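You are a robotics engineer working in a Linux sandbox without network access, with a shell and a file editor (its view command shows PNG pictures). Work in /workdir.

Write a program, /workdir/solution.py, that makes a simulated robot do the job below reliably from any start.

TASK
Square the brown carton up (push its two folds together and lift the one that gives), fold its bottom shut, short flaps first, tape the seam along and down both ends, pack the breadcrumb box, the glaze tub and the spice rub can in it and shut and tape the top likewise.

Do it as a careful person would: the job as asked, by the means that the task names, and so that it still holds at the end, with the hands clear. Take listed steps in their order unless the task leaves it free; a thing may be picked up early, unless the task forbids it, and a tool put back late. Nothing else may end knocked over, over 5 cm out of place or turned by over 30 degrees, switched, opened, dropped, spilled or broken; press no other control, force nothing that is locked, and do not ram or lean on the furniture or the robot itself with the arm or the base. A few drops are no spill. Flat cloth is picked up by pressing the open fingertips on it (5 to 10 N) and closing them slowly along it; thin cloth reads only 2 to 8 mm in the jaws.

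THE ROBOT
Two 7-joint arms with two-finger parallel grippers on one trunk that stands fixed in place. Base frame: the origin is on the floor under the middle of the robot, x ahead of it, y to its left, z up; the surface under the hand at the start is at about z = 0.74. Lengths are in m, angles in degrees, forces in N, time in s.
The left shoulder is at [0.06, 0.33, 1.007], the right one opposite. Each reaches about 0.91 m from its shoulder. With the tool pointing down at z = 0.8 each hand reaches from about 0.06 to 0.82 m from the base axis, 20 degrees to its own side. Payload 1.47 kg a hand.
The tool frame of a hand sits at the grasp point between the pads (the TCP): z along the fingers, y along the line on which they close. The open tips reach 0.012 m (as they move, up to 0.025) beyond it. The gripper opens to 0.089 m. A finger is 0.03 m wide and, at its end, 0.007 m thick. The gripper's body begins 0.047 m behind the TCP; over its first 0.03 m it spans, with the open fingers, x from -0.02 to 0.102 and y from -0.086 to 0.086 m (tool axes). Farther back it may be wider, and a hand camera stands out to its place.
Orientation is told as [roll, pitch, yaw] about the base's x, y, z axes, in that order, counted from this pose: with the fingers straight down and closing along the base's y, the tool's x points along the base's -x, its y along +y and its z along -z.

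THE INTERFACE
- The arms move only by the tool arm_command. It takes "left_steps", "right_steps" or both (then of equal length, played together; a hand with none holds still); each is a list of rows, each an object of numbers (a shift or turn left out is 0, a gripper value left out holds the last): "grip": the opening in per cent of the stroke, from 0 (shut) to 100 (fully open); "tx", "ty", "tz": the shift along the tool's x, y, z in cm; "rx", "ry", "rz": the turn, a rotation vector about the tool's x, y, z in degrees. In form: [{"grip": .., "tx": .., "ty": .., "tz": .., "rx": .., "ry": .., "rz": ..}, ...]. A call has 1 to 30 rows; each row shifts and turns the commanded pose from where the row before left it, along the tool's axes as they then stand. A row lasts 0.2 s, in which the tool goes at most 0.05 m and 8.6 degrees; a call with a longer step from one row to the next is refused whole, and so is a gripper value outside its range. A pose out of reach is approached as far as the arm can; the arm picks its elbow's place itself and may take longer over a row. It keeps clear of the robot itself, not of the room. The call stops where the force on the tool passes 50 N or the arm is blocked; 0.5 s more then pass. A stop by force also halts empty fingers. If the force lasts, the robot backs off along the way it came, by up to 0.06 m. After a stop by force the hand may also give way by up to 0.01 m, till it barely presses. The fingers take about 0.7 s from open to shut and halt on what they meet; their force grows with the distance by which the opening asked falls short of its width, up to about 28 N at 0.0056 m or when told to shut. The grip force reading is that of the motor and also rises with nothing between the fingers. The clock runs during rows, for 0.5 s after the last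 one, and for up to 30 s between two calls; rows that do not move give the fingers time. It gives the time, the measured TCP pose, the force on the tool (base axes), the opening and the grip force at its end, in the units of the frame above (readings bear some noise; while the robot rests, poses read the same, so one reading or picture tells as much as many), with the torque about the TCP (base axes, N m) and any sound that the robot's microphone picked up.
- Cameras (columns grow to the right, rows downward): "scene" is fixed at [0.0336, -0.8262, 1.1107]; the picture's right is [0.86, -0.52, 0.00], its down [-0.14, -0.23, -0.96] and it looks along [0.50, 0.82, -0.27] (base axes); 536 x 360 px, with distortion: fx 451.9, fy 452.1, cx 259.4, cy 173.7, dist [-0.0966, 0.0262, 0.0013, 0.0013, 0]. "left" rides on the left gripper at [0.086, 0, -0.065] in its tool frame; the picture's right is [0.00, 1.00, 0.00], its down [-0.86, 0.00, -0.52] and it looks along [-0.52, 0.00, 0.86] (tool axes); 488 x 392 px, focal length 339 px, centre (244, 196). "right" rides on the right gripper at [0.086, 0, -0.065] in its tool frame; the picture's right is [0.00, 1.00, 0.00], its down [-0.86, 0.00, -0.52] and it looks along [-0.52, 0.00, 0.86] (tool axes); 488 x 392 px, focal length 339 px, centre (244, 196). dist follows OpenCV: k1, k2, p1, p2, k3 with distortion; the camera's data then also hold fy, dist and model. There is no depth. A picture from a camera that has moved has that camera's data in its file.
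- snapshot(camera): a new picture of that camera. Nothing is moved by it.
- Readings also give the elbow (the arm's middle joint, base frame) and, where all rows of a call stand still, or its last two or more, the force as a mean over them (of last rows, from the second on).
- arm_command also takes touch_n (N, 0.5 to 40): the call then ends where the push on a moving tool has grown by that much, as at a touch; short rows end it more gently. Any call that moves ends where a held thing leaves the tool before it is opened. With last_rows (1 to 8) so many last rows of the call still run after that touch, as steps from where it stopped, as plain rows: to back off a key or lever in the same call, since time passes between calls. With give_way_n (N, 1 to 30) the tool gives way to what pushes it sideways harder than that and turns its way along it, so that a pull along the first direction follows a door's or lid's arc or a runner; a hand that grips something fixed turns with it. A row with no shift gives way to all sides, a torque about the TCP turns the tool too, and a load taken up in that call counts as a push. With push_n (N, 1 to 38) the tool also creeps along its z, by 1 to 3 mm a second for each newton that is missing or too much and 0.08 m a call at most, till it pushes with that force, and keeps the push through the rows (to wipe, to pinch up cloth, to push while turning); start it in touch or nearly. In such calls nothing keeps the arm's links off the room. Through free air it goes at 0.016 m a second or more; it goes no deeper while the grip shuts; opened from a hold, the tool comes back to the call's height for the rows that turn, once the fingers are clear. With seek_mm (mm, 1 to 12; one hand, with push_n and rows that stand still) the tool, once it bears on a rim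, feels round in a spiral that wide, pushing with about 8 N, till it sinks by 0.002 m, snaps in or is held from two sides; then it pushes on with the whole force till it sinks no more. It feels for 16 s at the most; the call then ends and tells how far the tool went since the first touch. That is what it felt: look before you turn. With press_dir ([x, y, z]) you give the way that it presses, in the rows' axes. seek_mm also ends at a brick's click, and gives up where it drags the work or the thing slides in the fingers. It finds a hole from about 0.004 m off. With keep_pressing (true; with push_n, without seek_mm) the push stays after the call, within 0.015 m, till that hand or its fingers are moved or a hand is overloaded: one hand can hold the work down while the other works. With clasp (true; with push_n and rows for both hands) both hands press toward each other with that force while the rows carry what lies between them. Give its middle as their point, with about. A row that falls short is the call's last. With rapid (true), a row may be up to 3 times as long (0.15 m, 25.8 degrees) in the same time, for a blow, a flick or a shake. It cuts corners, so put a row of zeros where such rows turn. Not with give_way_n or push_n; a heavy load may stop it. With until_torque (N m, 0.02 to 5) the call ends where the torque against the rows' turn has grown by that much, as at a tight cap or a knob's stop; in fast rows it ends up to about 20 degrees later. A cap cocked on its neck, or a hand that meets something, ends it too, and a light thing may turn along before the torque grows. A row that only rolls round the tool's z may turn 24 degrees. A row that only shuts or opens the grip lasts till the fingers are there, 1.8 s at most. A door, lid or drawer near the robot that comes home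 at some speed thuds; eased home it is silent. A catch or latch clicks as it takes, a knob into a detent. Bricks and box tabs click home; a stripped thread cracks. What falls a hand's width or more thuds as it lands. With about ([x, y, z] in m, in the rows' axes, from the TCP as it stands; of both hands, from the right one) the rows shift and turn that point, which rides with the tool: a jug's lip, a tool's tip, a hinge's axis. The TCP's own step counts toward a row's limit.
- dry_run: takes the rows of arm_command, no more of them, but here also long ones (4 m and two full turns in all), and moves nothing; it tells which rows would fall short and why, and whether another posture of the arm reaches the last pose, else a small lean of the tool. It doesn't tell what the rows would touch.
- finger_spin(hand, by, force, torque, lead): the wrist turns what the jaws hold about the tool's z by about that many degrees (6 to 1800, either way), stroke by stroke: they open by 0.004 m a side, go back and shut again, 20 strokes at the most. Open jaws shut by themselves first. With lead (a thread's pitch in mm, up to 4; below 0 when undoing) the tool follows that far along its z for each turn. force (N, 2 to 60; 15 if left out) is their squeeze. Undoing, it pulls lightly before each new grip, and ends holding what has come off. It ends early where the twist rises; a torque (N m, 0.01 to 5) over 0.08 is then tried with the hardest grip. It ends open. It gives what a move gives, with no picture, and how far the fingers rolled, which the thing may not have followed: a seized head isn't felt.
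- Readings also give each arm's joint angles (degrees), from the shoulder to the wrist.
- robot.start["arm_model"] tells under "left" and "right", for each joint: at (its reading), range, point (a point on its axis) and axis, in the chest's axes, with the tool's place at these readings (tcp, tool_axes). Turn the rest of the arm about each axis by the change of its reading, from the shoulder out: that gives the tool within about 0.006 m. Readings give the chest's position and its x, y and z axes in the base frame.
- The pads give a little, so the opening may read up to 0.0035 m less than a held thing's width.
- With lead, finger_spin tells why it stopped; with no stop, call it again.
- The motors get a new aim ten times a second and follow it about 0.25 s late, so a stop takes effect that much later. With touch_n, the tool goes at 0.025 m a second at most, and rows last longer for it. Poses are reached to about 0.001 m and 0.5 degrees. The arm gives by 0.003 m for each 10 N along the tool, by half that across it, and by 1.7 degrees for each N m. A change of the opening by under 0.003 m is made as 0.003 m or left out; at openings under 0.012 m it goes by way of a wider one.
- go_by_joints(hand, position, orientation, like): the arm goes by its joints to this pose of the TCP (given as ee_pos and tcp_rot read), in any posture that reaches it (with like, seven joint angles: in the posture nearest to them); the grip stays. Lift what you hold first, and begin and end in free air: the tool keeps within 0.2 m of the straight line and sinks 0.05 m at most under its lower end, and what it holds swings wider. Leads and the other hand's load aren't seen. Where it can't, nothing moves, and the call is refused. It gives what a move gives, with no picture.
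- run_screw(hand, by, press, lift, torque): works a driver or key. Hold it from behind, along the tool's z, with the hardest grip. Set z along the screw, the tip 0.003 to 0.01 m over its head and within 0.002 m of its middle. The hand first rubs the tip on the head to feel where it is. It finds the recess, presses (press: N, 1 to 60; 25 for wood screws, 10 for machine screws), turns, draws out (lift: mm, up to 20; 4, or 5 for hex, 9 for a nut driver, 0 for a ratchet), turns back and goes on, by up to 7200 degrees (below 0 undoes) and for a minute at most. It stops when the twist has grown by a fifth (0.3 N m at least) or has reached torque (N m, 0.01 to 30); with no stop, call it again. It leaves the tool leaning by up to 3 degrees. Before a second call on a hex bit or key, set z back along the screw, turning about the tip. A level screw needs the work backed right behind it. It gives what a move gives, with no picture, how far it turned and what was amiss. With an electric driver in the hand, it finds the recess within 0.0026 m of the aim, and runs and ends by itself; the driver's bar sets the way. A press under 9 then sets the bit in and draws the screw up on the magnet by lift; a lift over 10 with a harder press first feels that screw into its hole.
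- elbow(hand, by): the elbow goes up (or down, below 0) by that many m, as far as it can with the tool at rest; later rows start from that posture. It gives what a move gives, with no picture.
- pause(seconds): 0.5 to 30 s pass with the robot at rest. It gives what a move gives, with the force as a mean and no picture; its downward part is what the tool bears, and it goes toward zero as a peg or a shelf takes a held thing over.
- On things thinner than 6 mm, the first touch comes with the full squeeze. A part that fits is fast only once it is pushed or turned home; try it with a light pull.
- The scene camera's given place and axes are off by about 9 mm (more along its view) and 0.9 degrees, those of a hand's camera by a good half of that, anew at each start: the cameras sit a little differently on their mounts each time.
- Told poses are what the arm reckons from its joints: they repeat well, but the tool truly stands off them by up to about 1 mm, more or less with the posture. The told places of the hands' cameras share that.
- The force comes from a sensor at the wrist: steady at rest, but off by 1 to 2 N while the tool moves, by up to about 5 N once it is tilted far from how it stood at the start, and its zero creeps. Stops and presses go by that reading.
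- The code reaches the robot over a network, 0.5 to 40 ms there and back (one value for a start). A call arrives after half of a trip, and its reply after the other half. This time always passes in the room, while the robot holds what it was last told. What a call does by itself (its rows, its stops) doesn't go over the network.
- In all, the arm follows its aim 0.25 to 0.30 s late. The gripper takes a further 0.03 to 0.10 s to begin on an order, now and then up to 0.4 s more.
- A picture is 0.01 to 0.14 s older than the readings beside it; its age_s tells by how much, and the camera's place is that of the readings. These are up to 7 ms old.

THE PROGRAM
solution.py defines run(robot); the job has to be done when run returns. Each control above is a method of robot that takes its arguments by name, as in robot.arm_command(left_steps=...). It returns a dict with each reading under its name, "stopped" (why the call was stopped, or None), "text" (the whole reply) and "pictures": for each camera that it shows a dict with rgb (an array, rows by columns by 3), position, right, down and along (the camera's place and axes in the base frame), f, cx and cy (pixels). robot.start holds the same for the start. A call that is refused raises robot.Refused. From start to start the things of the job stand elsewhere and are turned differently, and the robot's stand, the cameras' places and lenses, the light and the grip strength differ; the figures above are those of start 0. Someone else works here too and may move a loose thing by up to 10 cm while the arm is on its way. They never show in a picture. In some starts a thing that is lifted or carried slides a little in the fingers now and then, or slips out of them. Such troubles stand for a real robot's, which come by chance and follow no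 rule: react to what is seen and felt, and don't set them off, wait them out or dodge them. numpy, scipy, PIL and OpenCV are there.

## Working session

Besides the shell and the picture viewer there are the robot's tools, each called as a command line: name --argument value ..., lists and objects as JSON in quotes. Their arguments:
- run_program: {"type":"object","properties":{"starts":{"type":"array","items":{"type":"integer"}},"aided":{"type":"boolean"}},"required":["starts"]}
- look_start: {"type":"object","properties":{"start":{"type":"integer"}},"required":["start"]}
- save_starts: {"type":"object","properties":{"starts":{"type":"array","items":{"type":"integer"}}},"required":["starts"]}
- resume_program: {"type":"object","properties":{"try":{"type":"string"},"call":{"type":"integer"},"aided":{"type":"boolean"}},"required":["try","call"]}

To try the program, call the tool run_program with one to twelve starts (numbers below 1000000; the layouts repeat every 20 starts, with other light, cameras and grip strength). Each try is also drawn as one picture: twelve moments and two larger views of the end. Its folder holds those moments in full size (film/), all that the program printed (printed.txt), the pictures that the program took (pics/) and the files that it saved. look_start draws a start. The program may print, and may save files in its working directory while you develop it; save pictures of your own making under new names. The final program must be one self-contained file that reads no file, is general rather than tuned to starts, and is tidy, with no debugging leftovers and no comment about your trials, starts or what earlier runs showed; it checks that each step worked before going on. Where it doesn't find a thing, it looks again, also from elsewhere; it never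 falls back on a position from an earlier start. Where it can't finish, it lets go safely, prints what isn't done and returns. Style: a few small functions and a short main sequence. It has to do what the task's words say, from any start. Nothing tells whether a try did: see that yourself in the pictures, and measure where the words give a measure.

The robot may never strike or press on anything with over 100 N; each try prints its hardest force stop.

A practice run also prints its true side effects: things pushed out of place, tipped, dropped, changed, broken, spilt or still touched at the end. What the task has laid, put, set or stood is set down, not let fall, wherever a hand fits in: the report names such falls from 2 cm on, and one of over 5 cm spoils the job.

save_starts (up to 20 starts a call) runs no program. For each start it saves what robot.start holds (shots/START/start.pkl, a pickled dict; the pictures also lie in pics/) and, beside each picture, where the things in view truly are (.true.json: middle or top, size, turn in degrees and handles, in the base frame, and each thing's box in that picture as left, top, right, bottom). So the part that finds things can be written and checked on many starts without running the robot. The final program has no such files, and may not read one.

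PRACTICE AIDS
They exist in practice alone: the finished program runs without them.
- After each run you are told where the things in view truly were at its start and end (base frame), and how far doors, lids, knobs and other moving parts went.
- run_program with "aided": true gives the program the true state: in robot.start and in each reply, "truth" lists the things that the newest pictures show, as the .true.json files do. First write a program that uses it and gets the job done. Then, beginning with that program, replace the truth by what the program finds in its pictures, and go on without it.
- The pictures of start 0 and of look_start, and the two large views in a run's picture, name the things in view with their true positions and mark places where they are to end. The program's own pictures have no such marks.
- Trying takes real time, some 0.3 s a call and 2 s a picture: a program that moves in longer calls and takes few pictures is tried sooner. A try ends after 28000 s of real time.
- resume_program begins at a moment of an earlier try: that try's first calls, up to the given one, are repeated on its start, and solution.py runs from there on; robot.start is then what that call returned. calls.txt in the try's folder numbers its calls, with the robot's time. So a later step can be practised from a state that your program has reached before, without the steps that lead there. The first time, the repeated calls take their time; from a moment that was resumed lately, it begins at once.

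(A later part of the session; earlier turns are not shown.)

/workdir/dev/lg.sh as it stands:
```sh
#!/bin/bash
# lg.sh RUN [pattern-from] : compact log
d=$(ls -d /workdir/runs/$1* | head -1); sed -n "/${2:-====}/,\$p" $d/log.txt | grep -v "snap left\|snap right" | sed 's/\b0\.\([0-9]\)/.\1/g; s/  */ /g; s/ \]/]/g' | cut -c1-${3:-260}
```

```bash
cd /workdir && cat dev/s.sh; dev/s.sh 068_start53 "==== 9" | head -120 | cut -c1-230
```

```text
#!/bin/bash
/workdir/dev/lg.sh "$1" "${2:-====}" 400 | grep -v "${3:-withdraw\|swing\|ready}" | sed 's/ [bflr][bt]=-\?[01]\b//g; s/ w0.0//g; s/snap scene//; s/ [lr]W=[0-9]*//g; s/ from \[[^]]*\]//; s/ ([0-9]* views [0-9.]*s)//; s/F\[-\?\.\?[0-9]\? \?-\?0\?\.[0-9]\? -\?0\?\.[0-9]\? -\?0\?\.[0-9]\?\]//g; s/F\[-\?0\?\.[0-9]\? -\?0\?\.[0-9]\? -\?0\?\.[0-9]\?\]//g; s/left=/l/; s/right=/r/; s/  */ /g' | cut -c1-${4:-200}
==== 9 stand it top up (after call 258)
 FIT#34 open_upward>carry>still_there carton[0/1] .96 [ .54 -.14 -91.218] TRUE mid=[ .538 -.138 .849] yaw=-91.0 tilt=93 bb=90 bW=92 fb=90 ft=2 lb=90 rb=90
264 454.4 open_upward>carry r5 touch_n=5 |L [.5 .28 1.25] w49.3 |R [.389 -.06 .918] w36.0
 FIT#35 open_upward>carry>still_there carton[0/1] .97 [ .539 -.141 -90.604] TRUE mid=[ .538 -.138 .849] yaw=-91.0 tilt=93 bb=90 bW=92 fb=90 ft=2 lb=90 rb=90
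266 455.9 open_upward>carry r4 |L [.5 .28 1.25] w49.3 |R [.43 -.06 .875] w36.0
267 457.0 open_upward>carry>take>shift r1 |L [.5 .28 1.25] w49.3 |R [.43 -.061 .875] w3.7 GRIP25.6
268 464.1 open_upward>carry r29 |L [.5 .28 1.25] w49.3 |R [.549 -.187 .926] w3.7
269 465.5 open_upward>carry r4 |L [.5 .28 1.25] w49.3 |R [.549 -.187 .908] F[-.7 -.4 4.5] w3.7
270 467.1 open_upward>carry>release>shift r1 |L [.5 .28 1.25] w49.3 |R [.549 -.187 .908] w36.9
271 468.0 open_upward>carry r2 |L [.5 .28 1.25] w49.3 |R [.549 -.224 .94] w36.9
 FIT#36 open_upward>carry>find>identify carton[0/2] .94 [ .474 -.164 -88.789] TRUE mid=[ .472 -.164 .792] yaw=-90.0 tilt=90 bW=92 rb=90
==== 10 spread the top's long flaps (after call 277)
 FIT#37 spread_long_flaps>still_there carton[0/1] .97 [ .472 -.163 -88.736] TRUE mid=[ .472 -.164 .792] yaw=-90.0 tilt=90 bb=90 bW=92 fb=90 lb=90 rb=90
284 494.3 spread_long_flaps l5 r5 touch_n=5 |L [.415 -.164 .91] |R [.523 -.162 .883] 
 FIT#38 spread_long_flaps>still_there carton[0/1] .79 [ .471 -.16 -89.63] TRUE mid=[ .471 -.164 .792] yaw=-90.0 tilt=90 bb=90 bW=92 fb=90 lb=90 rb=90
287 495.2 spread_long_flaps>bend l1 r1 |L [.415 -.164 .911] |R [.523 -.162 .883] 
288 498.4 spread_long_flaps>bend l13 r13 |L [.36 -.164 .913] F[6.6 .4 2.] |R [.53 -.162 .872] F[-11.8 -2.9 14.5]
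289 500.9 spread_long_flaps>bend>wait seconds=2 |L [.36 -.164 .913] F[5.9 .4 1.7] |R [.531 -.162 .872] F[-11. -2.7 14.4]
290 503.2 spread_long_flaps>bend l9 r9 |L [.399 -.165 .919] |R [.523 -.163 .882] 
291 504.8 spread_long_flaps>bend l4 r4 |L [.423 -.163 .883] |R [.53 -.162 .91] 
292 507.9 spread_long_flaps>bend l13 r13 |L [.417 -.163 .868] F[5.9 -.2 1.9] |R [.588 -.16 .912] F[-6. -.3 2.3]
293 510.5 spread_long_flaps>bend>wait seconds=2 |L [.416 -.163 .867] F[5.7 -.1 1.6] |R [.589 -.16 .912] F[-5.5 -.4 2.1]
294 512.8 spread_long_flaps>bend l9 r9 |L [.423 -.164 .883] |R [.548 -.162 .919] 
!!!! Trouble('the left hand fell short of its aim') 
PRINT Trying to spread the top's long flaps: the left hand fell short of its aim.
296 514.5 let_go l3 |L [.422 -.164 .963] |R [.548 -.162 .971] left hand out of reach, approached as far as the arm can: row 1 (row 1: the arm would meet the other arm; short by .005 m and .0 degrees)
297 524.1 let_go l6 r6 touch_n=10 |L [.423 .03 1.081] |R [.548 -.162 .971] 
==== 10 spread the top's long flaps (after call 297)
 FIT#39 spread_long_flaps>still_there carton[0/1] .75 [ .477 -.166 -87.332] TRUE mid=[ .477 -.167 .792] yaw=-89.0 tilt=90 bb=90 bt=-21 bW=92 fb=90 ft=-21 lb=90 rb=90
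303 534.4 spread_long_flaps l5 r5 touch_n=5 |L [.415 -.165 .91] |R [.523 -.162 .882] 
 FIT#40 spread_long_flaps>still_there carton[0/1] .89 [ .477 -.163 -88.374] TRUE mid=[ .477 -.167 .792] yaw=-89.0 tilt=90 bb=90 bt=-21 bW=92 fb=90 ft=-21 lb=90 rb=90
306 535.4 spread_long_flaps>bend l1 r1 |L [.415 -.165 .911] |R [.523 -.162 .882] 
307 538.6 spread_long_flaps>bend l13 r13 |L [.359 -.166 .913] F[5. .5 1.9] |R [.531 -.162 .865] F[-4. -.6 2.1]
308 541.1 spread_long_flaps>bend>wait seconds=2 |L [.359 -.166 .913] F[4.9 .6 1.8] |R [.531 -.162 .865] F[-4.1 -.6 2.3]
309 543.4 spread_long_flaps>bend l9 r9 |L [.399 -.166 .919] |R [.523 -.162 .882] 
310 544.9 spread_long_flaps>bend l4 r4 |L [.423 -.166 .882] |R [.53 -.163 .91] 
311 548.1 spread_long_flaps>bend l13 r13 |L [.416 -.165 .867] F[4.1 .4 2.] |R [.587 -.161 .912] F[-5.1 .1 3.]
312 550.6 spread_long_flaps>bend>wait seconds=2 |L [.416 -.165 .867] F[4.1 .3 1.7] |R [.587 -.161 .912] F[-5. .2 2.6]
313 553.0 spread_long_flaps>bend l9 r9 |L [.423 -.165 .882] |R [.547 -.162 .918] 
!!!! Trouble('the left hand fell short of its aim') 
PRINT Trying to spread the top's long flaps: the left hand fell short of its aim.
316 564.3 let_go l6 r6 touch_n=10 |L [.422 .03 1.079] |R [.547 -.162 .971] 
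==== 10 spread the top's long flaps (after call 316)
 FIT#41 spread_long_flaps>still_there carton[0/1] .67 [ .483 -.163 -85.717] TRUE mid=[ .483 -.164 .792] yaw=-87.0 tilt=90 bb=90 bt=-23 bW=92 fb=90 ft=-22 lb=90 rb=90
 FIT#42 spread_long_flaps>find>identify carton[0/1] .61 [ .503 -.162 -84.191] TRUE mid=[ .483 -.164 .792] yaw=-87.0 tilt=90 bt=-23 bW=92 ft=-22 rb=90
 FIT#43 spread_long_flaps>find>identify carton[0/1] .66 [ .504 -.163 -85.305] TRUE mid=[ .483 -.164 .792] yaw=-87.0 tilt=90 bt=-23 bW=92 ft=-22 rb=90
 FIT#44 spread_long_flaps>find>identify carton[0/1] .45 [ .481 -.164 -88.12] TRUE mid=[ .483 -.164 .792] yaw=-87.0 tilt=90 bb=90 bt=-23 bW=92 fb=90 ft=-22 rb=90
 FIT#45 spread_long_flaps>find>identify carton[0/1] .89 [ .223 .218 -127.947] TRUE mid=[ .483 -.164 .792] yaw=-87.0 tilt=90 bb=90 bt=-23 bW=92 fb=90 ft=-22 rb=90
!!!! Trouble('the left arm has no posture for its next path') 
PRINT Trying to spread the top's long flaps: the left arm has no posture for its next path.
==== 10 spread the top's long flaps (after call 344)
 FIT#46 spread_long_flaps>swivel>carry>still_there carton[0/1] .00 [ .115 .395 -148.543] TRUE mid=[ .483 -.164 .792] yaw=-87.0 tilt=90 bb=90 bt=-23 bW=92 ft=-22 lb=90
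 FIT#47 spread_long_flaps>swivel>carry>find>identify carton[0/1] .66 [ -.028 .137 -174.35] TRUE bt=-23 bW=92
 FIT#48 spread_long_flaps>swivel>carry>find>identify carton[0/1] .92 [ .513 -.137 -176.092] TRUE bt=-23 bW=92
 FIT#49 spread_long_flaps>swivel>carry>still_there carton[0/1] .51 [ .468 -.18 -184.314] TRUE mid=[ .483 -.164 .792] yaw=-87.0 tilt=90 bb=90 bt=-23 bW=92 fb=90 ft=-22 lb=90 rb=90
 FIT#50 spread_long_flaps>swivel>carry>find>identify carton[0/1] .39 [ .48 -.171 -178.115] TRUE mid=[ .483 -.164 .792] yaw=-87.0 tilt=90 bb=90 bt=-23 bW=92 ft=-22 lb=90 rb=90
 FIT#51 spread_long_flaps>swivel>carry>find>identify carton[0/1] .64 [ .504 -.163 -265.274] TRUE mid=[ .483 -.164 .792] yaw=-87.0 tilt=90 bb=90 bt=-23 bW=92 ft=-22 lb=90 rb=90
 FIT#52 spread_long_flaps>swivel>carry>find>identify carton[0/1] .45 [ .485 -.166 -177.738] TRUE mid=[ .483 -.164 .792] yaw=-87.0 tilt=90 bb=90 bt=-23 bW=92 fb=90 ft=-22 rb=90
 FIT#53 spread_long_flaps>swivel>carry>find>identify carton[0/1] .88 [ .22 .222 -129.124] TRUE mid=[ .483 -.164 .792] yaw=-87.0 tilt=90 bb=90 bt=-23 bW=92 fb=90 ft=-22 rb=90
 FIT#54 spread_long_flaps>swivel>carry>still_there carton[0/1] .00 [ .127 .402 -149.815] TRUE mid=[ .483 -.164 .792] yaw=-87.0 tilt=90 bb=90 bt=-23 bW=92 lb=90
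 FIT#55 spread_long_flaps>swivel>carry>find>identify carton[0/1] .77 [ -.074 .1 -106.784] TRUE bt=-23 bW=92
 FIT#56 spread_long_flaps>swivel>carry>find>identify carton[0/1] .92 [ .514 -.136 -175.274] TRUE bt=-23 bW=92
 FIT#57 spread_long_flaps>swivel>carry>still_there carton[0/1] .52 [ .465 -.178 -185.123] TRUE mid=[ .483 -.164 .792] yaw=-87.0 tilt=90 bb=90 bt=-23 bW=92 fb=90 ft=-22 lb=90 rb=90
 FIT#58 spread_long_flaps>swivel>carry>find>identify carton[0/1] .38 [ .481 -.172 -178.634] TRUE mid=[ .483 -.164 .792] yaw=-87.0 tilt=90 bb=90 bt=-23 bW=92 ft=-22 lb=90 rb=90
 FIT#59 spread_long_flaps>swivel>carry>find>identify carton[0/1] .65 [ .504 -.162 -265.993] TRUE mid=[ .483 -.164 .792] yaw=-87.0 tilt=90 bb=90 bt=-23 bW=92 ft=-22 lb=90 rb=90
 FIT#60 spread_long_flaps>swivel>carry>find>identify carton[0/1] .45 [ .484 -.166 -179.778] TRUE mid=[ .483 -.164 .792] yaw=-87.0 tilt=90 bb=90 bt=-23 bW=92 fb=90 ft=-22 rb=90
 FIT#61 spread_long_flaps>swivel>carry>find>identify carton[0/1] .87 [ .227 .203 -121.274] TRUE mid=[ .483 -.164 .792] yaw=-87.0 tilt=90 bb=90 bt=-23 bW=92 fb=90 ft=-22 rb=90
!!!! Trouble('the hands did not get to the carton') 
PRINT Trying to spread the top's long flaps: the hands did not get to the carton.
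==== 10 spread the top's long flaps (after call 416)
 FIT#62 spread_long_flaps>swivel>carry>still_there carton[0/1] .00 [ .091 .358 -141.895] TRUE mid=[ .483 -.164 .792] yaw=-87.0 tilt=90 bb=90 bt=-23 bW=92 ft=-22 lb=90
 FIT#63 spread_long_flaps>swivel>carry>find>identify carton[0/1] .83 [ -.093 .11 -161.083] TRUE bt=-23 bW=92
 FIT#64 spread_long_flaps>swivel>carry>find>identify carton[0/1] .94 [ .487 -.167 -84.834] TRUE bt=-23 bW=92
 FIT#65 spread_long_flaps>swivel>carry>still_there carton[0/1] .86 [ .512 -.163 -86.733] TRUE mid=[ .483 -.164 .792] yaw=-87.0 tilt=90 bb=90 bt=-23 bW=92 fb=90 ft=-22 lb=90 rb=90
 FIT#66 spread_long_flaps>swivel>carry>find>identify carton[0/1] .43 [ .488 -.163 -85.465] TRUE mid=[ .483 -.164 .792] yaw=-87.0 tilt=90 bt=-23 bW=92 ft=-22 rb=90
 FIT#67 spread_long_flaps>swivel>carry>find>identify carton[0/1] .48 [ .827 -.461 -116.959] TRUE mid=[ .483 -.164 .792] yaw=-87.0 tilt=90 bt=-23 bW=92 ft=-22 rb=90
 FIT#68 spread_long_flaps>swivel>carry>find>identify carton[0/1] .47 [ .484 -.164 -86.847] TRUE mid=[ .483 -.164 .792] yaw=-87.0 tilt=90 bb=90 bt=-23 bW=92 fb=90 ft=-22 rb=90
 FIT#69 spread_long_flaps>swivel>carry>find>identify carton[0/1] .88 [ .223 .211 -124.196] TRUE mid=[ .483 -.164 .792] yaw=-87.0 tilt=90 bb=90 bt=-23 bW=92 fb=90 ft=-22 rb=90
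 FIT#70 spread_long_flaps>swivel>carry>still_there carton[0/1] .00 [ .106 .376 -145.077] TRUE mid=[ .483 -.164 .792] yaw=-87.0 tilt=90 bb=90 bt=-23 bW=92 ft=-22 lb=90
 FIT#71 spread_long_flaps>swivel>carry>find>identify carton[0/1] .80 [ -.036 .089 -129.634] TRUE bt=-23 bW=92
 FIT#72 spread_long_flaps>swivel>carry>find>identify carton[0/1] .93 [ .513 -.136 -174.728] TRUE bt=-23 bW=92
 FIT#73 spread_long_flaps>swivel>carry>still_there carton[0/1] .51 [ .465 -.182 -183.714] TRUE mid=[ .483 -.164 .792] yaw=-87.0 tilt=90 bb=90 bt=-23 bW=92 fb=90 ft=-22 lb=90 rb=90
 FIT#74 spread_long_flaps>swivel>carry>find>identify carton[0/1] .39 [ .482 -.173 -178.356] TRUE mid=[ .483 -.164 .792] yaw=-87.0 tilt=90 bb=90 bt=-23 bW=92 ft=-22 rb=90
 FIT#75 spread_long_flaps>swivel>carry>find>identify carton[0/1] .65 [ .504 -.163 -265.564] TRUE mid=[ .483 -.164 .792] yaw=-87.0 tilt=90 bb=90 bt=-23 bW=92 ft=-22 rb=90
 FIT#76 spread_long_flaps>swivel>carry>find>identify carton[0/1] .45 [ .484 -.166 -179.003] TRUE mid=[ .483 -.164 .792] yaw=-87.0 tilt=90 bb=90 bt=-23 bW=92 fb=90 ft=-22 rb=90
 FIT#77 spread_long_flaps>swivel>carry>find>identify carton[0/1] .89 [ .221 .222 -127.304] TRUE mid=[ .483 -.164 .792] yaw=-87.0 tilt=90 bb=90 bt=-23 bW=92 fb=90 ft=-22 rb=90
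!!!! Trouble('the hands did not get to the carton') 
PRINT Trying to spread the top's long flaps: the hands did not get to the carton.
PRINT Not done: spread the top's long flaps; pack the breadcrumb box; pack the glaze tub; pack the spice rub can; raise the top's long flaps; fold the top's short flaps; turn the top's seam to the tap
```

```bash
cd /workdir && cat dev/tail.py | head -220; cat dev/go.py
```

```text
# ================================================================ dev tail
import base64, pickle, traceback, time
from PIL import Image
np.set_printoptions(precision=3, suppress=True, linewidth=250)
LOG = open('log.txt', 'w'); TRUTH = {}; ARMS = {}; LASTQ = {}; DEV = dict(n=N0, step=-1, fit=0)
def log(*a): print(*a, file=LOG, flush=True)
def where():
    fs = [f for f in traceback.extract_stack() if f.name not in ('where', 'call', 'run', '<lambda>', 'move', 'wrapped', 'best_fit', 'attempt', '__exit__', 'approach', 'making') and f.filename == __file__]
    return '>'.join(f.name for f in fs if f.name != 'tape' or f is fs[0])
def carton_truth(T):
    o = ''
    walls = [T.get(n) for n in ('brown carton', 'brown carton back wall', 'brown carton left wall', 'brown carton right wall')]
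    c = [None if w is None else np.array(w['centre']) for w in walls]
    mid = (c[0] + c[1]) / 2 if c[0] is not None and c[1] is not None else (c[2] + c[3]) / 2 if c[2] is not None and c[3] is not None else None
    if mid is not None: o += f' mid={mid}'
    if walls[0]: o += f" yaw={walls[0].get('yaw')} tilt={walls[0].get('tilt')}"
    o += ' ' + ' '.join(''.join(w[0] for w in n.split()[2:-1]) + ('W' if 'wall' in n else '') + '=%.0f' % t['now'] for n, t in sorted(T.items()) if 'now' in t and n.startswith('brown'))
    return o
def truth_of(name, T):
    if name == 'carton': return carton_truth(T)
    return ' '.join(f"{t['centre']} yaw={t.get('yaw')} tilt={t.get('tilt')}" for n, t in T.items() if name in n and 'centre' in t)
class Proxy:
    def __init__(s, robot): s.r = robot; s.Refused = robot.Refused; s.start = dict(robot.start)
    def __getattr__(s, name):
        def call(**k):
            rows = max(len(k.get(h + '_steps', [])) for h in HANDS)
            if DEV['step'] in SNAP and rows > CHUNK and not any(w in where() for w in ('withdraw', 'ready', 'find')):
                for i in range(0, rows, CHUNK):
                    r = call(**{a: b[i:i + CHUNK] if a.endswith('_steps') else b for a, b in k.items()})
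                    if r['stopped']: break
                return r
            try: r = getattr(s.r, name)(**k)
            except s.r.Refused as e:
                DEV['n'] += REFUSED_COUNTS; log('   REFUSED', name, where(), str(e)[:300]); raise
            DEV['n'] += 1
            if name == 'snapshot':
                TRUTH.clear(); TRUTH.update({t['name']: t for t in r.get('truth') or []})
                log(DEV['n'], 'snap', k['camera'], *([carton_truth(TRUTH)] if k['camera'] == 'scene' else [])); return r
            opts = {a: (len(b) if a.endswith('steps') else b) for a, b in k.items() if a not in ('position', 'orientation', 'like')}
            o = f"{DEV['n']} {r['t']:.1f} {where()} " + ' '.join(f"{a.replace('_steps', '')}={b}" for a, b in opts.items())
            for h in HANDS:
                o += f" |{h[0].upper()} {np.array(r[h + '_ee_pos'])} F{np.round(r[h + '_wrist_force'], 1)} w{r[h + '_grip_width'] * 1000:.1f}"
                q = np.array(r[h + '_joint angles']); st = ARMS[h].strain(q)
                if len(k.get(h + '_steps', [])) > 1 and h in LASTQ and not r['stopped']:
                    e = LASTQ[h]; W = ARMS[h].forward(e)[0]
                    for row in k[h + '_steps']:
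                        W = Pose(W.p + W.R @ vec(row['tx'], row['ty'], row['tz']) / 100, W.R @ Rotation.from_rotvec([row['rx'], row['ry'], row['rz']], degrees=True).as_matrix())
                        e = None if e is None else ARMS[h].solve(W, e, .04)
                    if e is None or np.abs(e - q).max() > 7: o += f" DEVIATES from{LASTQ[h].round().astype(int)} emu{None if e is None else e.round().astype(int)} real{q.round().astype(int)}"
                LASTQ[h] = q
                if st > 6 and DEV['step']: o += f' STRAIN{st:.0f}'
                if name == 'go_by_joints' and k['hand'] == h and np.abs(q - k['like']).max() > 8: o += f" OTHER{np.round(k['like']).astype(int)}"
                if name == 'go_by_joints' and k['hand'] == h or st > 6 and DEV['step'] or r['stopped'] and 'block' in r['stopped']: o += f" q{np.round(r[h + '_joint angles']).astype(int)}"
            if 'run_gun' in where() or 'steady' in where():
                Pr = Pose(np.array(r['right_ee_pos']), Rotation.from_euler('xyz', r['right_tcp_rot'], degrees=True).as_matrix() @ TOOL_DOWN); pl = DEV['scene'].places['carton']; d = Pr.p + Pr.R @ ROLLER - pl.point()
                o += f" ROLLER {d @ pl.along * 1000:.0f} {(d[2] - (BOTTOM if DEV['step'] < 9 else TOP).top) * 1000:.0f} e{np.degrees(np.arctan2(-Pr.R[2, 0], -Pr.R[:, 0] @ pl.along)):.0f}"
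            if where().endswith(('take>shift', 'take')): o += f" GRIP{max(r['left_grip_force'], r['right_grip_force'])}"
            notes = [l for l in r['text'].split('\n') if not l.startswith(('t:', 'left_', 'right_', 'chest', 'stops so', 'left joints allow', 'right joints allow', 'stopped'))]
            log(o.replace('  ', ' ').replace('[ ', '['), *([f"STOP {r['stopped']}"] if r['stopped'] else []), *[n[:200] for n in notes])
            if name == 'arm_command' and DEV['step'] in SNAP and not EYE and rows >= SNAP_ROWS and not any(w in where() for w in ('withdraw', 'ready', 'find')): s.snapshot(camera='scene')
            if EYE and rows >= EYE and DEV['step'] in SNAP and 'scene' in DEV:
                for h in list(DEV['scene'].hands.carrying):
                    s.snapshot(camera=h); g = TRUTH.get('red tape gun')
                    if g: Pr = Pose(np.array(r['right_ee_pos']), Rotation.from_euler('xyz', r['right_tcp_rot'], degrees=True).as_matrix() @ TOOL_DOWN); log('   INHAND', (Pr.R.T @ (g['centre'] - Pr.p) * 1000).round(), g.get('yaw'), g.get('tilt'), 'T', np.round(Pr.R.T @ r['right_wrist_torque'], 2))
            return r
        return call
real_fit = best_fit
def best_fit(views, shapes, starts):
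    t0 = time.process_time(); fit, shape, place = real_fit(views, shapes, starts)
    if shape is None: log('   FIT none', shapes[0].name); return fit, shape, place
    DEV['fit'] += 1
    log(f"   FIT#{DEV['fit']} {where()} {shape.name}[{[s is shape for s in shapes].index(True)}/{len(shapes)}] {fit:.2f} {np.array(place)} from {np.array(starts[0])} ({len(views)} views {time.process_time() - t0:.1f}s) TRUE {truth_of(shape.name, TRUTH)}")
    if len(views) < 7 or fit < .9:
        ims = []
        for v in views[-4:]:
            im = v.rgb.copy(); cv2.drawContours(im, cv2.findContours((silhouette(v, shape, place) == 2).astype(np.uint8), cv2.RETR_LIST, cv2.CHAIN_APPROX_NONE)[0], -1, (0, 255, 255), 1); ims.append(im)
        Image.fromarray(np.hstack(ims)).save(f"fit{DEV['fit']:02d}.jpg", quality=88)
        pickle.dump([(v.hand, {k: x for k, x in v.picture.items()}) for v in views] + [dict(TRUTH), tuple(starts[0])], open(f"fit{DEV['fit']:02d}.pkl", 'wb'))
    return fit, shape, place
real_seam = seam_line
def seam_line(view, place, top):
    r = real_seam(view, place, top); DEV['fit'] += 1; log(f"   SEAM#{DEV['fit']} {r[1]:.3f} {np.array(r[0])} from {np.array(place)} TRUE {carton_truth(TRUTH)}")
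    pickle.dump([(view.hand, dict(view.picture)), dict(TRUTH), tuple(place)], open(f"fit{DEV['fit']:02d}.pkl", 'wb')); return r
real_sag = gun_sag
def gun_sag(before, after, tool):
    r = real_sag(before, after, tool); g = TRUTH.get('red tape gun') or {}; log('   SAG', r, 'TRUE tilt', g.get('tilt')); return r
real_sample = View.sample
def sample(view, layer, grid):
    r = real_sample(view, layer, grid)
    if len(grid) == 36 or len(grid) == 35:
        DEV['fit'] += 1; log(f"   INSIDE#{DEV['fit']}", np.sum(r > .5), *[np.sum(real_sample(view, colour_map(view, g.colour), grid) > .5) for g in GOODS]); Image.fromarray(view.rgb).save(f"inside{DEV['fit']:02d}.jpg", quality=90)
    if len(grid) == 6:
        DEV['fit'] += 1; log(f"   TAPE#{DEV['fit']}", np.round(np.linalg.norm(np.median(r[:, :3], axis=1) - np.median(r[:, 3:], axis=1), axis=1), 2)); im = view.rgb.copy()
        for u, v in view.project(np.array(grid)).reshape(-1, 2): cv2.circle(im, (int(u + .5), int(v + .5)), 1, (0, 0, 255), -1)
        Image.fromarray(im).save(f"tape{DEV['fit']:02d}.png")
    return r
View.sample = sample
def freeze(v):
    return ('Leaflet', tuple(v)) if isinstance(v, Leaflet) else ('Place', tuple(v)) if isinstance(v, Place) else ('Shape', tuple(v)) if isinstance(v, Shape) else v if isinstance(v, Counter) else {k: freeze(x) for k, x in v.items()} if isinstance(v, dict) else v
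def thaw(v):
    if isinstance(v, Counter): return v
    if isinstance(v, tuple) and v and isinstance(v[0], str) and v[0] == 'Leaflet': return Leaflet(*v[1])
    if isinstance(v, np.ndarray) and v.shape == (2,): return Leaflet(v, .2)
    if isinstance(v, tuple) and v and isinstance(v[0], str) and v[0] == 'Shape': return {s.name: s for s in (GUN, *GOODS)}.get(v[1][0]) or Shape(*v[1])
    return Place(*v[1]) if isinstance(v, tuple) and v and isinstance(v[0], str) and v[0] == 'Place' else {k: thaw(x) for k, x in v.items()} if isinstance(v, dict) else v
def tape_shows(scene, end, side):
    """Tells whether tape, which is yellower than card or gleams, covers one half of the seam and runs down that end."""
    place = scene.places[FLAT.name]
    pose = eye_pose(place.point(side * 0.235, z=1.13), place.point(side * 0.09, z=0.86), 90 + side * 65)
    scene.hands.ready({"right": [pose]}, grip=100)
    view = scene.view("right")
    place = refine([view], end.shape(*SHUT), place)
    spots = [(along, end.top) for along in (0.01, 0.035, 0.06, 0.085)] + [(HALF_LONG, end.top - z) for z in (0.018, 0.032)]
    grid = [[place.point(side * along, across, z) for across in (-0.008, 0, 0.008, -0.055, -0.045, 0.045, 0.055)]
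            for along, z in spots]
    _, yellow, light = tints(view)
    looks = view.sample(np.dstack([yellow, np.log(light) / 2]), grid)
    return np.all(np.linalg.norm(np.median(looks[:, :3], axis=1) - np.median(looks[:, 3:], axis=1), axis=1) > 0.1)


real_tape = tape
def tape(scene, end):
    real_tape(scene, end)
    if SHOWS:
        for side in (1, -1):
            try: tape_shows(scene, end, side)
            except Trouble as e: log('   TAPE view failed', e)
for n in (6, 18): JOB[n] = (JOB[n][0], tape, JOB[n][2]) if JOB[n][1] is real_tape else JOB[n]
class Until(BaseException): pass
def dev_step(n, step):
    def wrapped(scene, *args):
        if n < FIRST: return
        if n == FIRST and STATE and DEV['step'] < 0:
            st = pickle.loads(base64.b64decode(STATE)); vars(scene).update(thaw(st['scene'])); scene.hands.clear = st['clear']; scene.hands.arms['left'].wall = st.get('wall', .5)
        DEV['scene'] = scene; DEV['step'] = n; ARMS['left'].wall = scene.hands.arms['left'].wall
        if n == 1: log('WALL', ARMS['left'].wall, 'LEAFLET', scene.leaflet)
        if DEV.get('saved') != n: DEV['saved'] = n; pickle.dump(dict(n=DEV['n'], scene=freeze({k: v for k, v in vars(scene).items() if k != 'hands'}), clear=scene.hands.clear, wall=scene.hands.arms['left'].wall,
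                         model={k: scene.hands.robot.start[k] for k in ('arm_model', 'chest position')}), open(f'state{n:02d}.pkl', 'wb'))
        if n > LAST: raise Until
        log(f'==== {n} {JOB[n][0]} (after call {DEV["n"]})')
        try: return step(scene, *args)
        except Exception as e:
            log('!!!!', repr(e), '' if isinstance(e, Trouble) else traceback.format_exc()); HALT and print('!!', n, repr(e)[:150])
            if HALT: scene.hands.robot.snapshot(camera='scene'); raise Until
            raise
        finally:
            if n and END_SNAP: scene.hands.robot.snapshot(camera='scene')
    return wrapped
for n, job in enumerate(JOB): JOB[n] = (job[0], dev_step(n, job[1]), *job[2:])
real_print = print
def print(*a, **k):
    real_print(*a, **k)
    if 'file' not in k: log('PRINT', *a)
real_run = run
def run(robot):
    robot = Proxy(robot)
    if STATE: robot.start.update(pickle.loads(base64.b64decode(STATE))['model'])
    ARMS.update({h: Arm(robot.start, h) for h in HANDS})
    try: real_run(robot)
    except Until: pass
"""go.py [last=N] [snap=1,2] [rows=N] [halt=0] [from=RUN:STEP] -> solution.py with the dev tail"""
import sys,glob,pickle,base64,ast
a=dict(x.split('=') for x in sys.argv[1:]); first,state,n0=0,'',0
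if 'from' in a:
    run,first=a['from'].split(':'); first=int(first); d=glob.glob(f'/workdir/runs/{run}*')[0]
    raw=open(f'{d}/state{first:02d}.pkl','rb').read(); n0=pickle.loads(raw)['n']; state=base64.b64encode(raw).decode(); print('resume',d.split('/')[-1],'call',n0)
s=''.join(open(f).read() for f in sorted(glob.glob('/workdir/src/*.py')))
if 'exp' in a: s+=open('/workdir/dev/'+a['exp']+'.py').read()+f"\nJOB[{a.get('at',first)}]=('experiment',experiment)\n"; a['last']=a.get('at',first)  # at=N
s+=f"\nN0={n0}; FIRST={first}; LAST={a.get('last',99)}; SNAP=[{a.get('snap','')}]; SNAP_ROWS={a.get('rows',1)}; CHUNK={a.get('chunk',99)}; HALT={a.get('halt',1)}; END_SNAP={a.get('end',1)}; REFUSED_COUNTS=0; EYE={a.get('eye',0)}; SHOWS={a.get('shows',1)}; STATE='{state}'\n"+open('/workdir/dev/tail.py').read()
ast.parse(s); open('/workdir/solution.py','w').write(s)
```

```bash
cd /workdir && grep -E "^(27[8-9]|28[0-3]|29[4-9]|30[0-2]|31[3-7]) " runs/068_start53/log.txt | cut -c1-420
```

```text
278 480.3 spread_long_flaps>ready>withdraw right=4 |L [0.42 0.03 1.176] F[-0.1 0.3 -0.2] w49.3 |R [0.42 -0.33  1.177] F[0.4 -0.1 0.4] w36.9
279 486.0 spread_long_flaps>ready>swing>go_by_joints hand=left |L [0.42 0.029 1.079] F[0.  0.2 -0.2] w49.3 q[-11  -3  49 101  2  81 -141] |R [0.419 -0.33  1.177] F[0.3 -0.1 0.3] w36.9
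280 488.3 spread_long_flaps>ready>swing>go_by_joints hand=right |L [0.42 0.03 1.079] F[0.3 0.1 -0.1] w49.3 |R [0.5 -0.33 1.08] F[0.5 -0.1 0. ] w36.9 q[1 -7 -1 106  0 81 -1]
281 490.1 spread_long_flaps>ready left=6 right=6 |L [0.415 -0.165 0.971] F[0.  0.1 -0.1] w0.0 |R [0.523 -0.163 0.971] F[0.2 0.1 0.2] w0.0
282 snap left
283 snap right
294 512.8 spread_long_flaps>bend left=9 right=9 |L [0.423 -0.164 0.883] F[0.  0.2 -0.3] w0.0 |R [0.548 -0.162 0.919] F[-0.1 -0.1 0.3] w0.0
295 513.8 spread_long_flaps>find>views_from>withdraw left=7 right=7 |L [0.423 -0.164 0.957] F[0.4 0.2 0.1] w0.0 DEVIATES from[18  43  49  85 -34  68 -106] emu[-23  -3  60 100  3  82 -141] real[18  40  53  78 -31  78 -108] |R [0.547 -0.162 0.97 ] F[0.2 -0.2 0.1] w0.0 DEVIATES from[9 32 9 80 2 92 16] emu[-2 -8  2 107  0 81 -2] real[10 31  9 73  3 100 17] left hand out of reach, approached as far as the arm can: row 2 (
296 514.5 let_go left=3 |L [0.422 -0.164 0.963] F[0.2 0.1 -0.3] w0.0 |R [0.548 -0.162 0.971] F[0.2 -0.2 0.2] w0.0 left hand out of reach, approached as far as the arm can: row 1 (row 1: the arm would meet the other arm; short by 0.005 m and 0.0 degrees)
297 524.1 let_go left=6 right=6 touch_n=10 |L [0.423 0.03 1.081] F[0.  0.3 -0.1] w0.0 |R [0.548 -0.162 0.971] F[0. -0.2 0.4] w0.0
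298 525.6 spread_long_flaps>ready>swing>go_by_joints hand=left |L [0.42 0.03 1.08] F[0.2 0.3 -0.2] w0.0 q[-12  -3  50 101  2  81 -141] |R [0.548 -0.161 0.971] F[0. -0.2 0.4] w0.0
299 527.5 spread_long_flaps>ready>swing>go_by_joints hand=right |L [0.42 0.03 1.08] F[-0.2 0.1 -0.3] w0.0 |R [0.5 -0.33 1.08] F[0. -0.3 0. ] w0.0 q[-2 -8  2 107  0 81 -1]
300 530.1 spread_long_flaps>ready left=6 right=6 |L [0.415 -0.165 0.971] F[-0.1 0.2 -0.2] w0.0 |R [0.523 -0.163 0.971] F[0. -0.3 0.4] w0.0
301 snap left
302 snap right
313 553.0 spread_long_flaps>bend left=9 right=9 |L [0.423 -0.165 0.882] F[0.2 0.1 -0.2] w0.0 |R [0.547 -0.162 0.918] F[0.1 -0.2 0.2] w0.0
314 553.9 spread_long_flaps>find>views_from>withdraw left=7 right=7 |L [0.422 -0.165 0.966] F[0.2 0.4 -0.1] w0.0 DEVIATES from[18  43  49  85 -34  68 -106] emu[-23  -3  61 100  2  82 -141] real[19  39  52  77 -30  78 -108] |R [0.547 -0.162 0.97 ] F[-0.6 -0.5 0.1] w0.0 DEVIATES from[7 32 12 80 1 92 17] emu[-5 -7  4 107  1 81 -2] real[8 31 12 73  1 100 18] left hand out of reach, approached as far as the arm can: row 2
315 554.7 let_go>withdraw left=6 |L [0.422 -0.165 0.966] F[0.2 0.1 -0.3] w0.0 DEVIATES from[19  39  52  77 -30  78 -108] emu[-22  -4  60 100  3  81 -142] real[20  39  52  77 -30  79 -108] |R [0.547 -0.162 0.971] F[0. -0.4 0.4] w0.0 left hand out of reach, approached as far as the arm can: row 1 (row 1: the arm would meet the other arm; short by 0.004 m and 0.0 degrees)
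316 564.3 let_go left=6 right=6 touch_n=10 |L [0.422 0.03 1.079] F[0. -0.1 0.1] w0.0 |R [0.547 -0.162 0.971] F[-0.1 -0.3 0.2] w0.0
317 565.8 spread_long_flaps>ready>swing>go_by_joints hand=left |L [0.42 0.03 1.08] F[0.  0.2 -0.3] w0.0 q[-10  -3  49 101  3  81 -141] |R [0.547 -0.162 0.971] F[0. -0.4 0.3] w0.0
```

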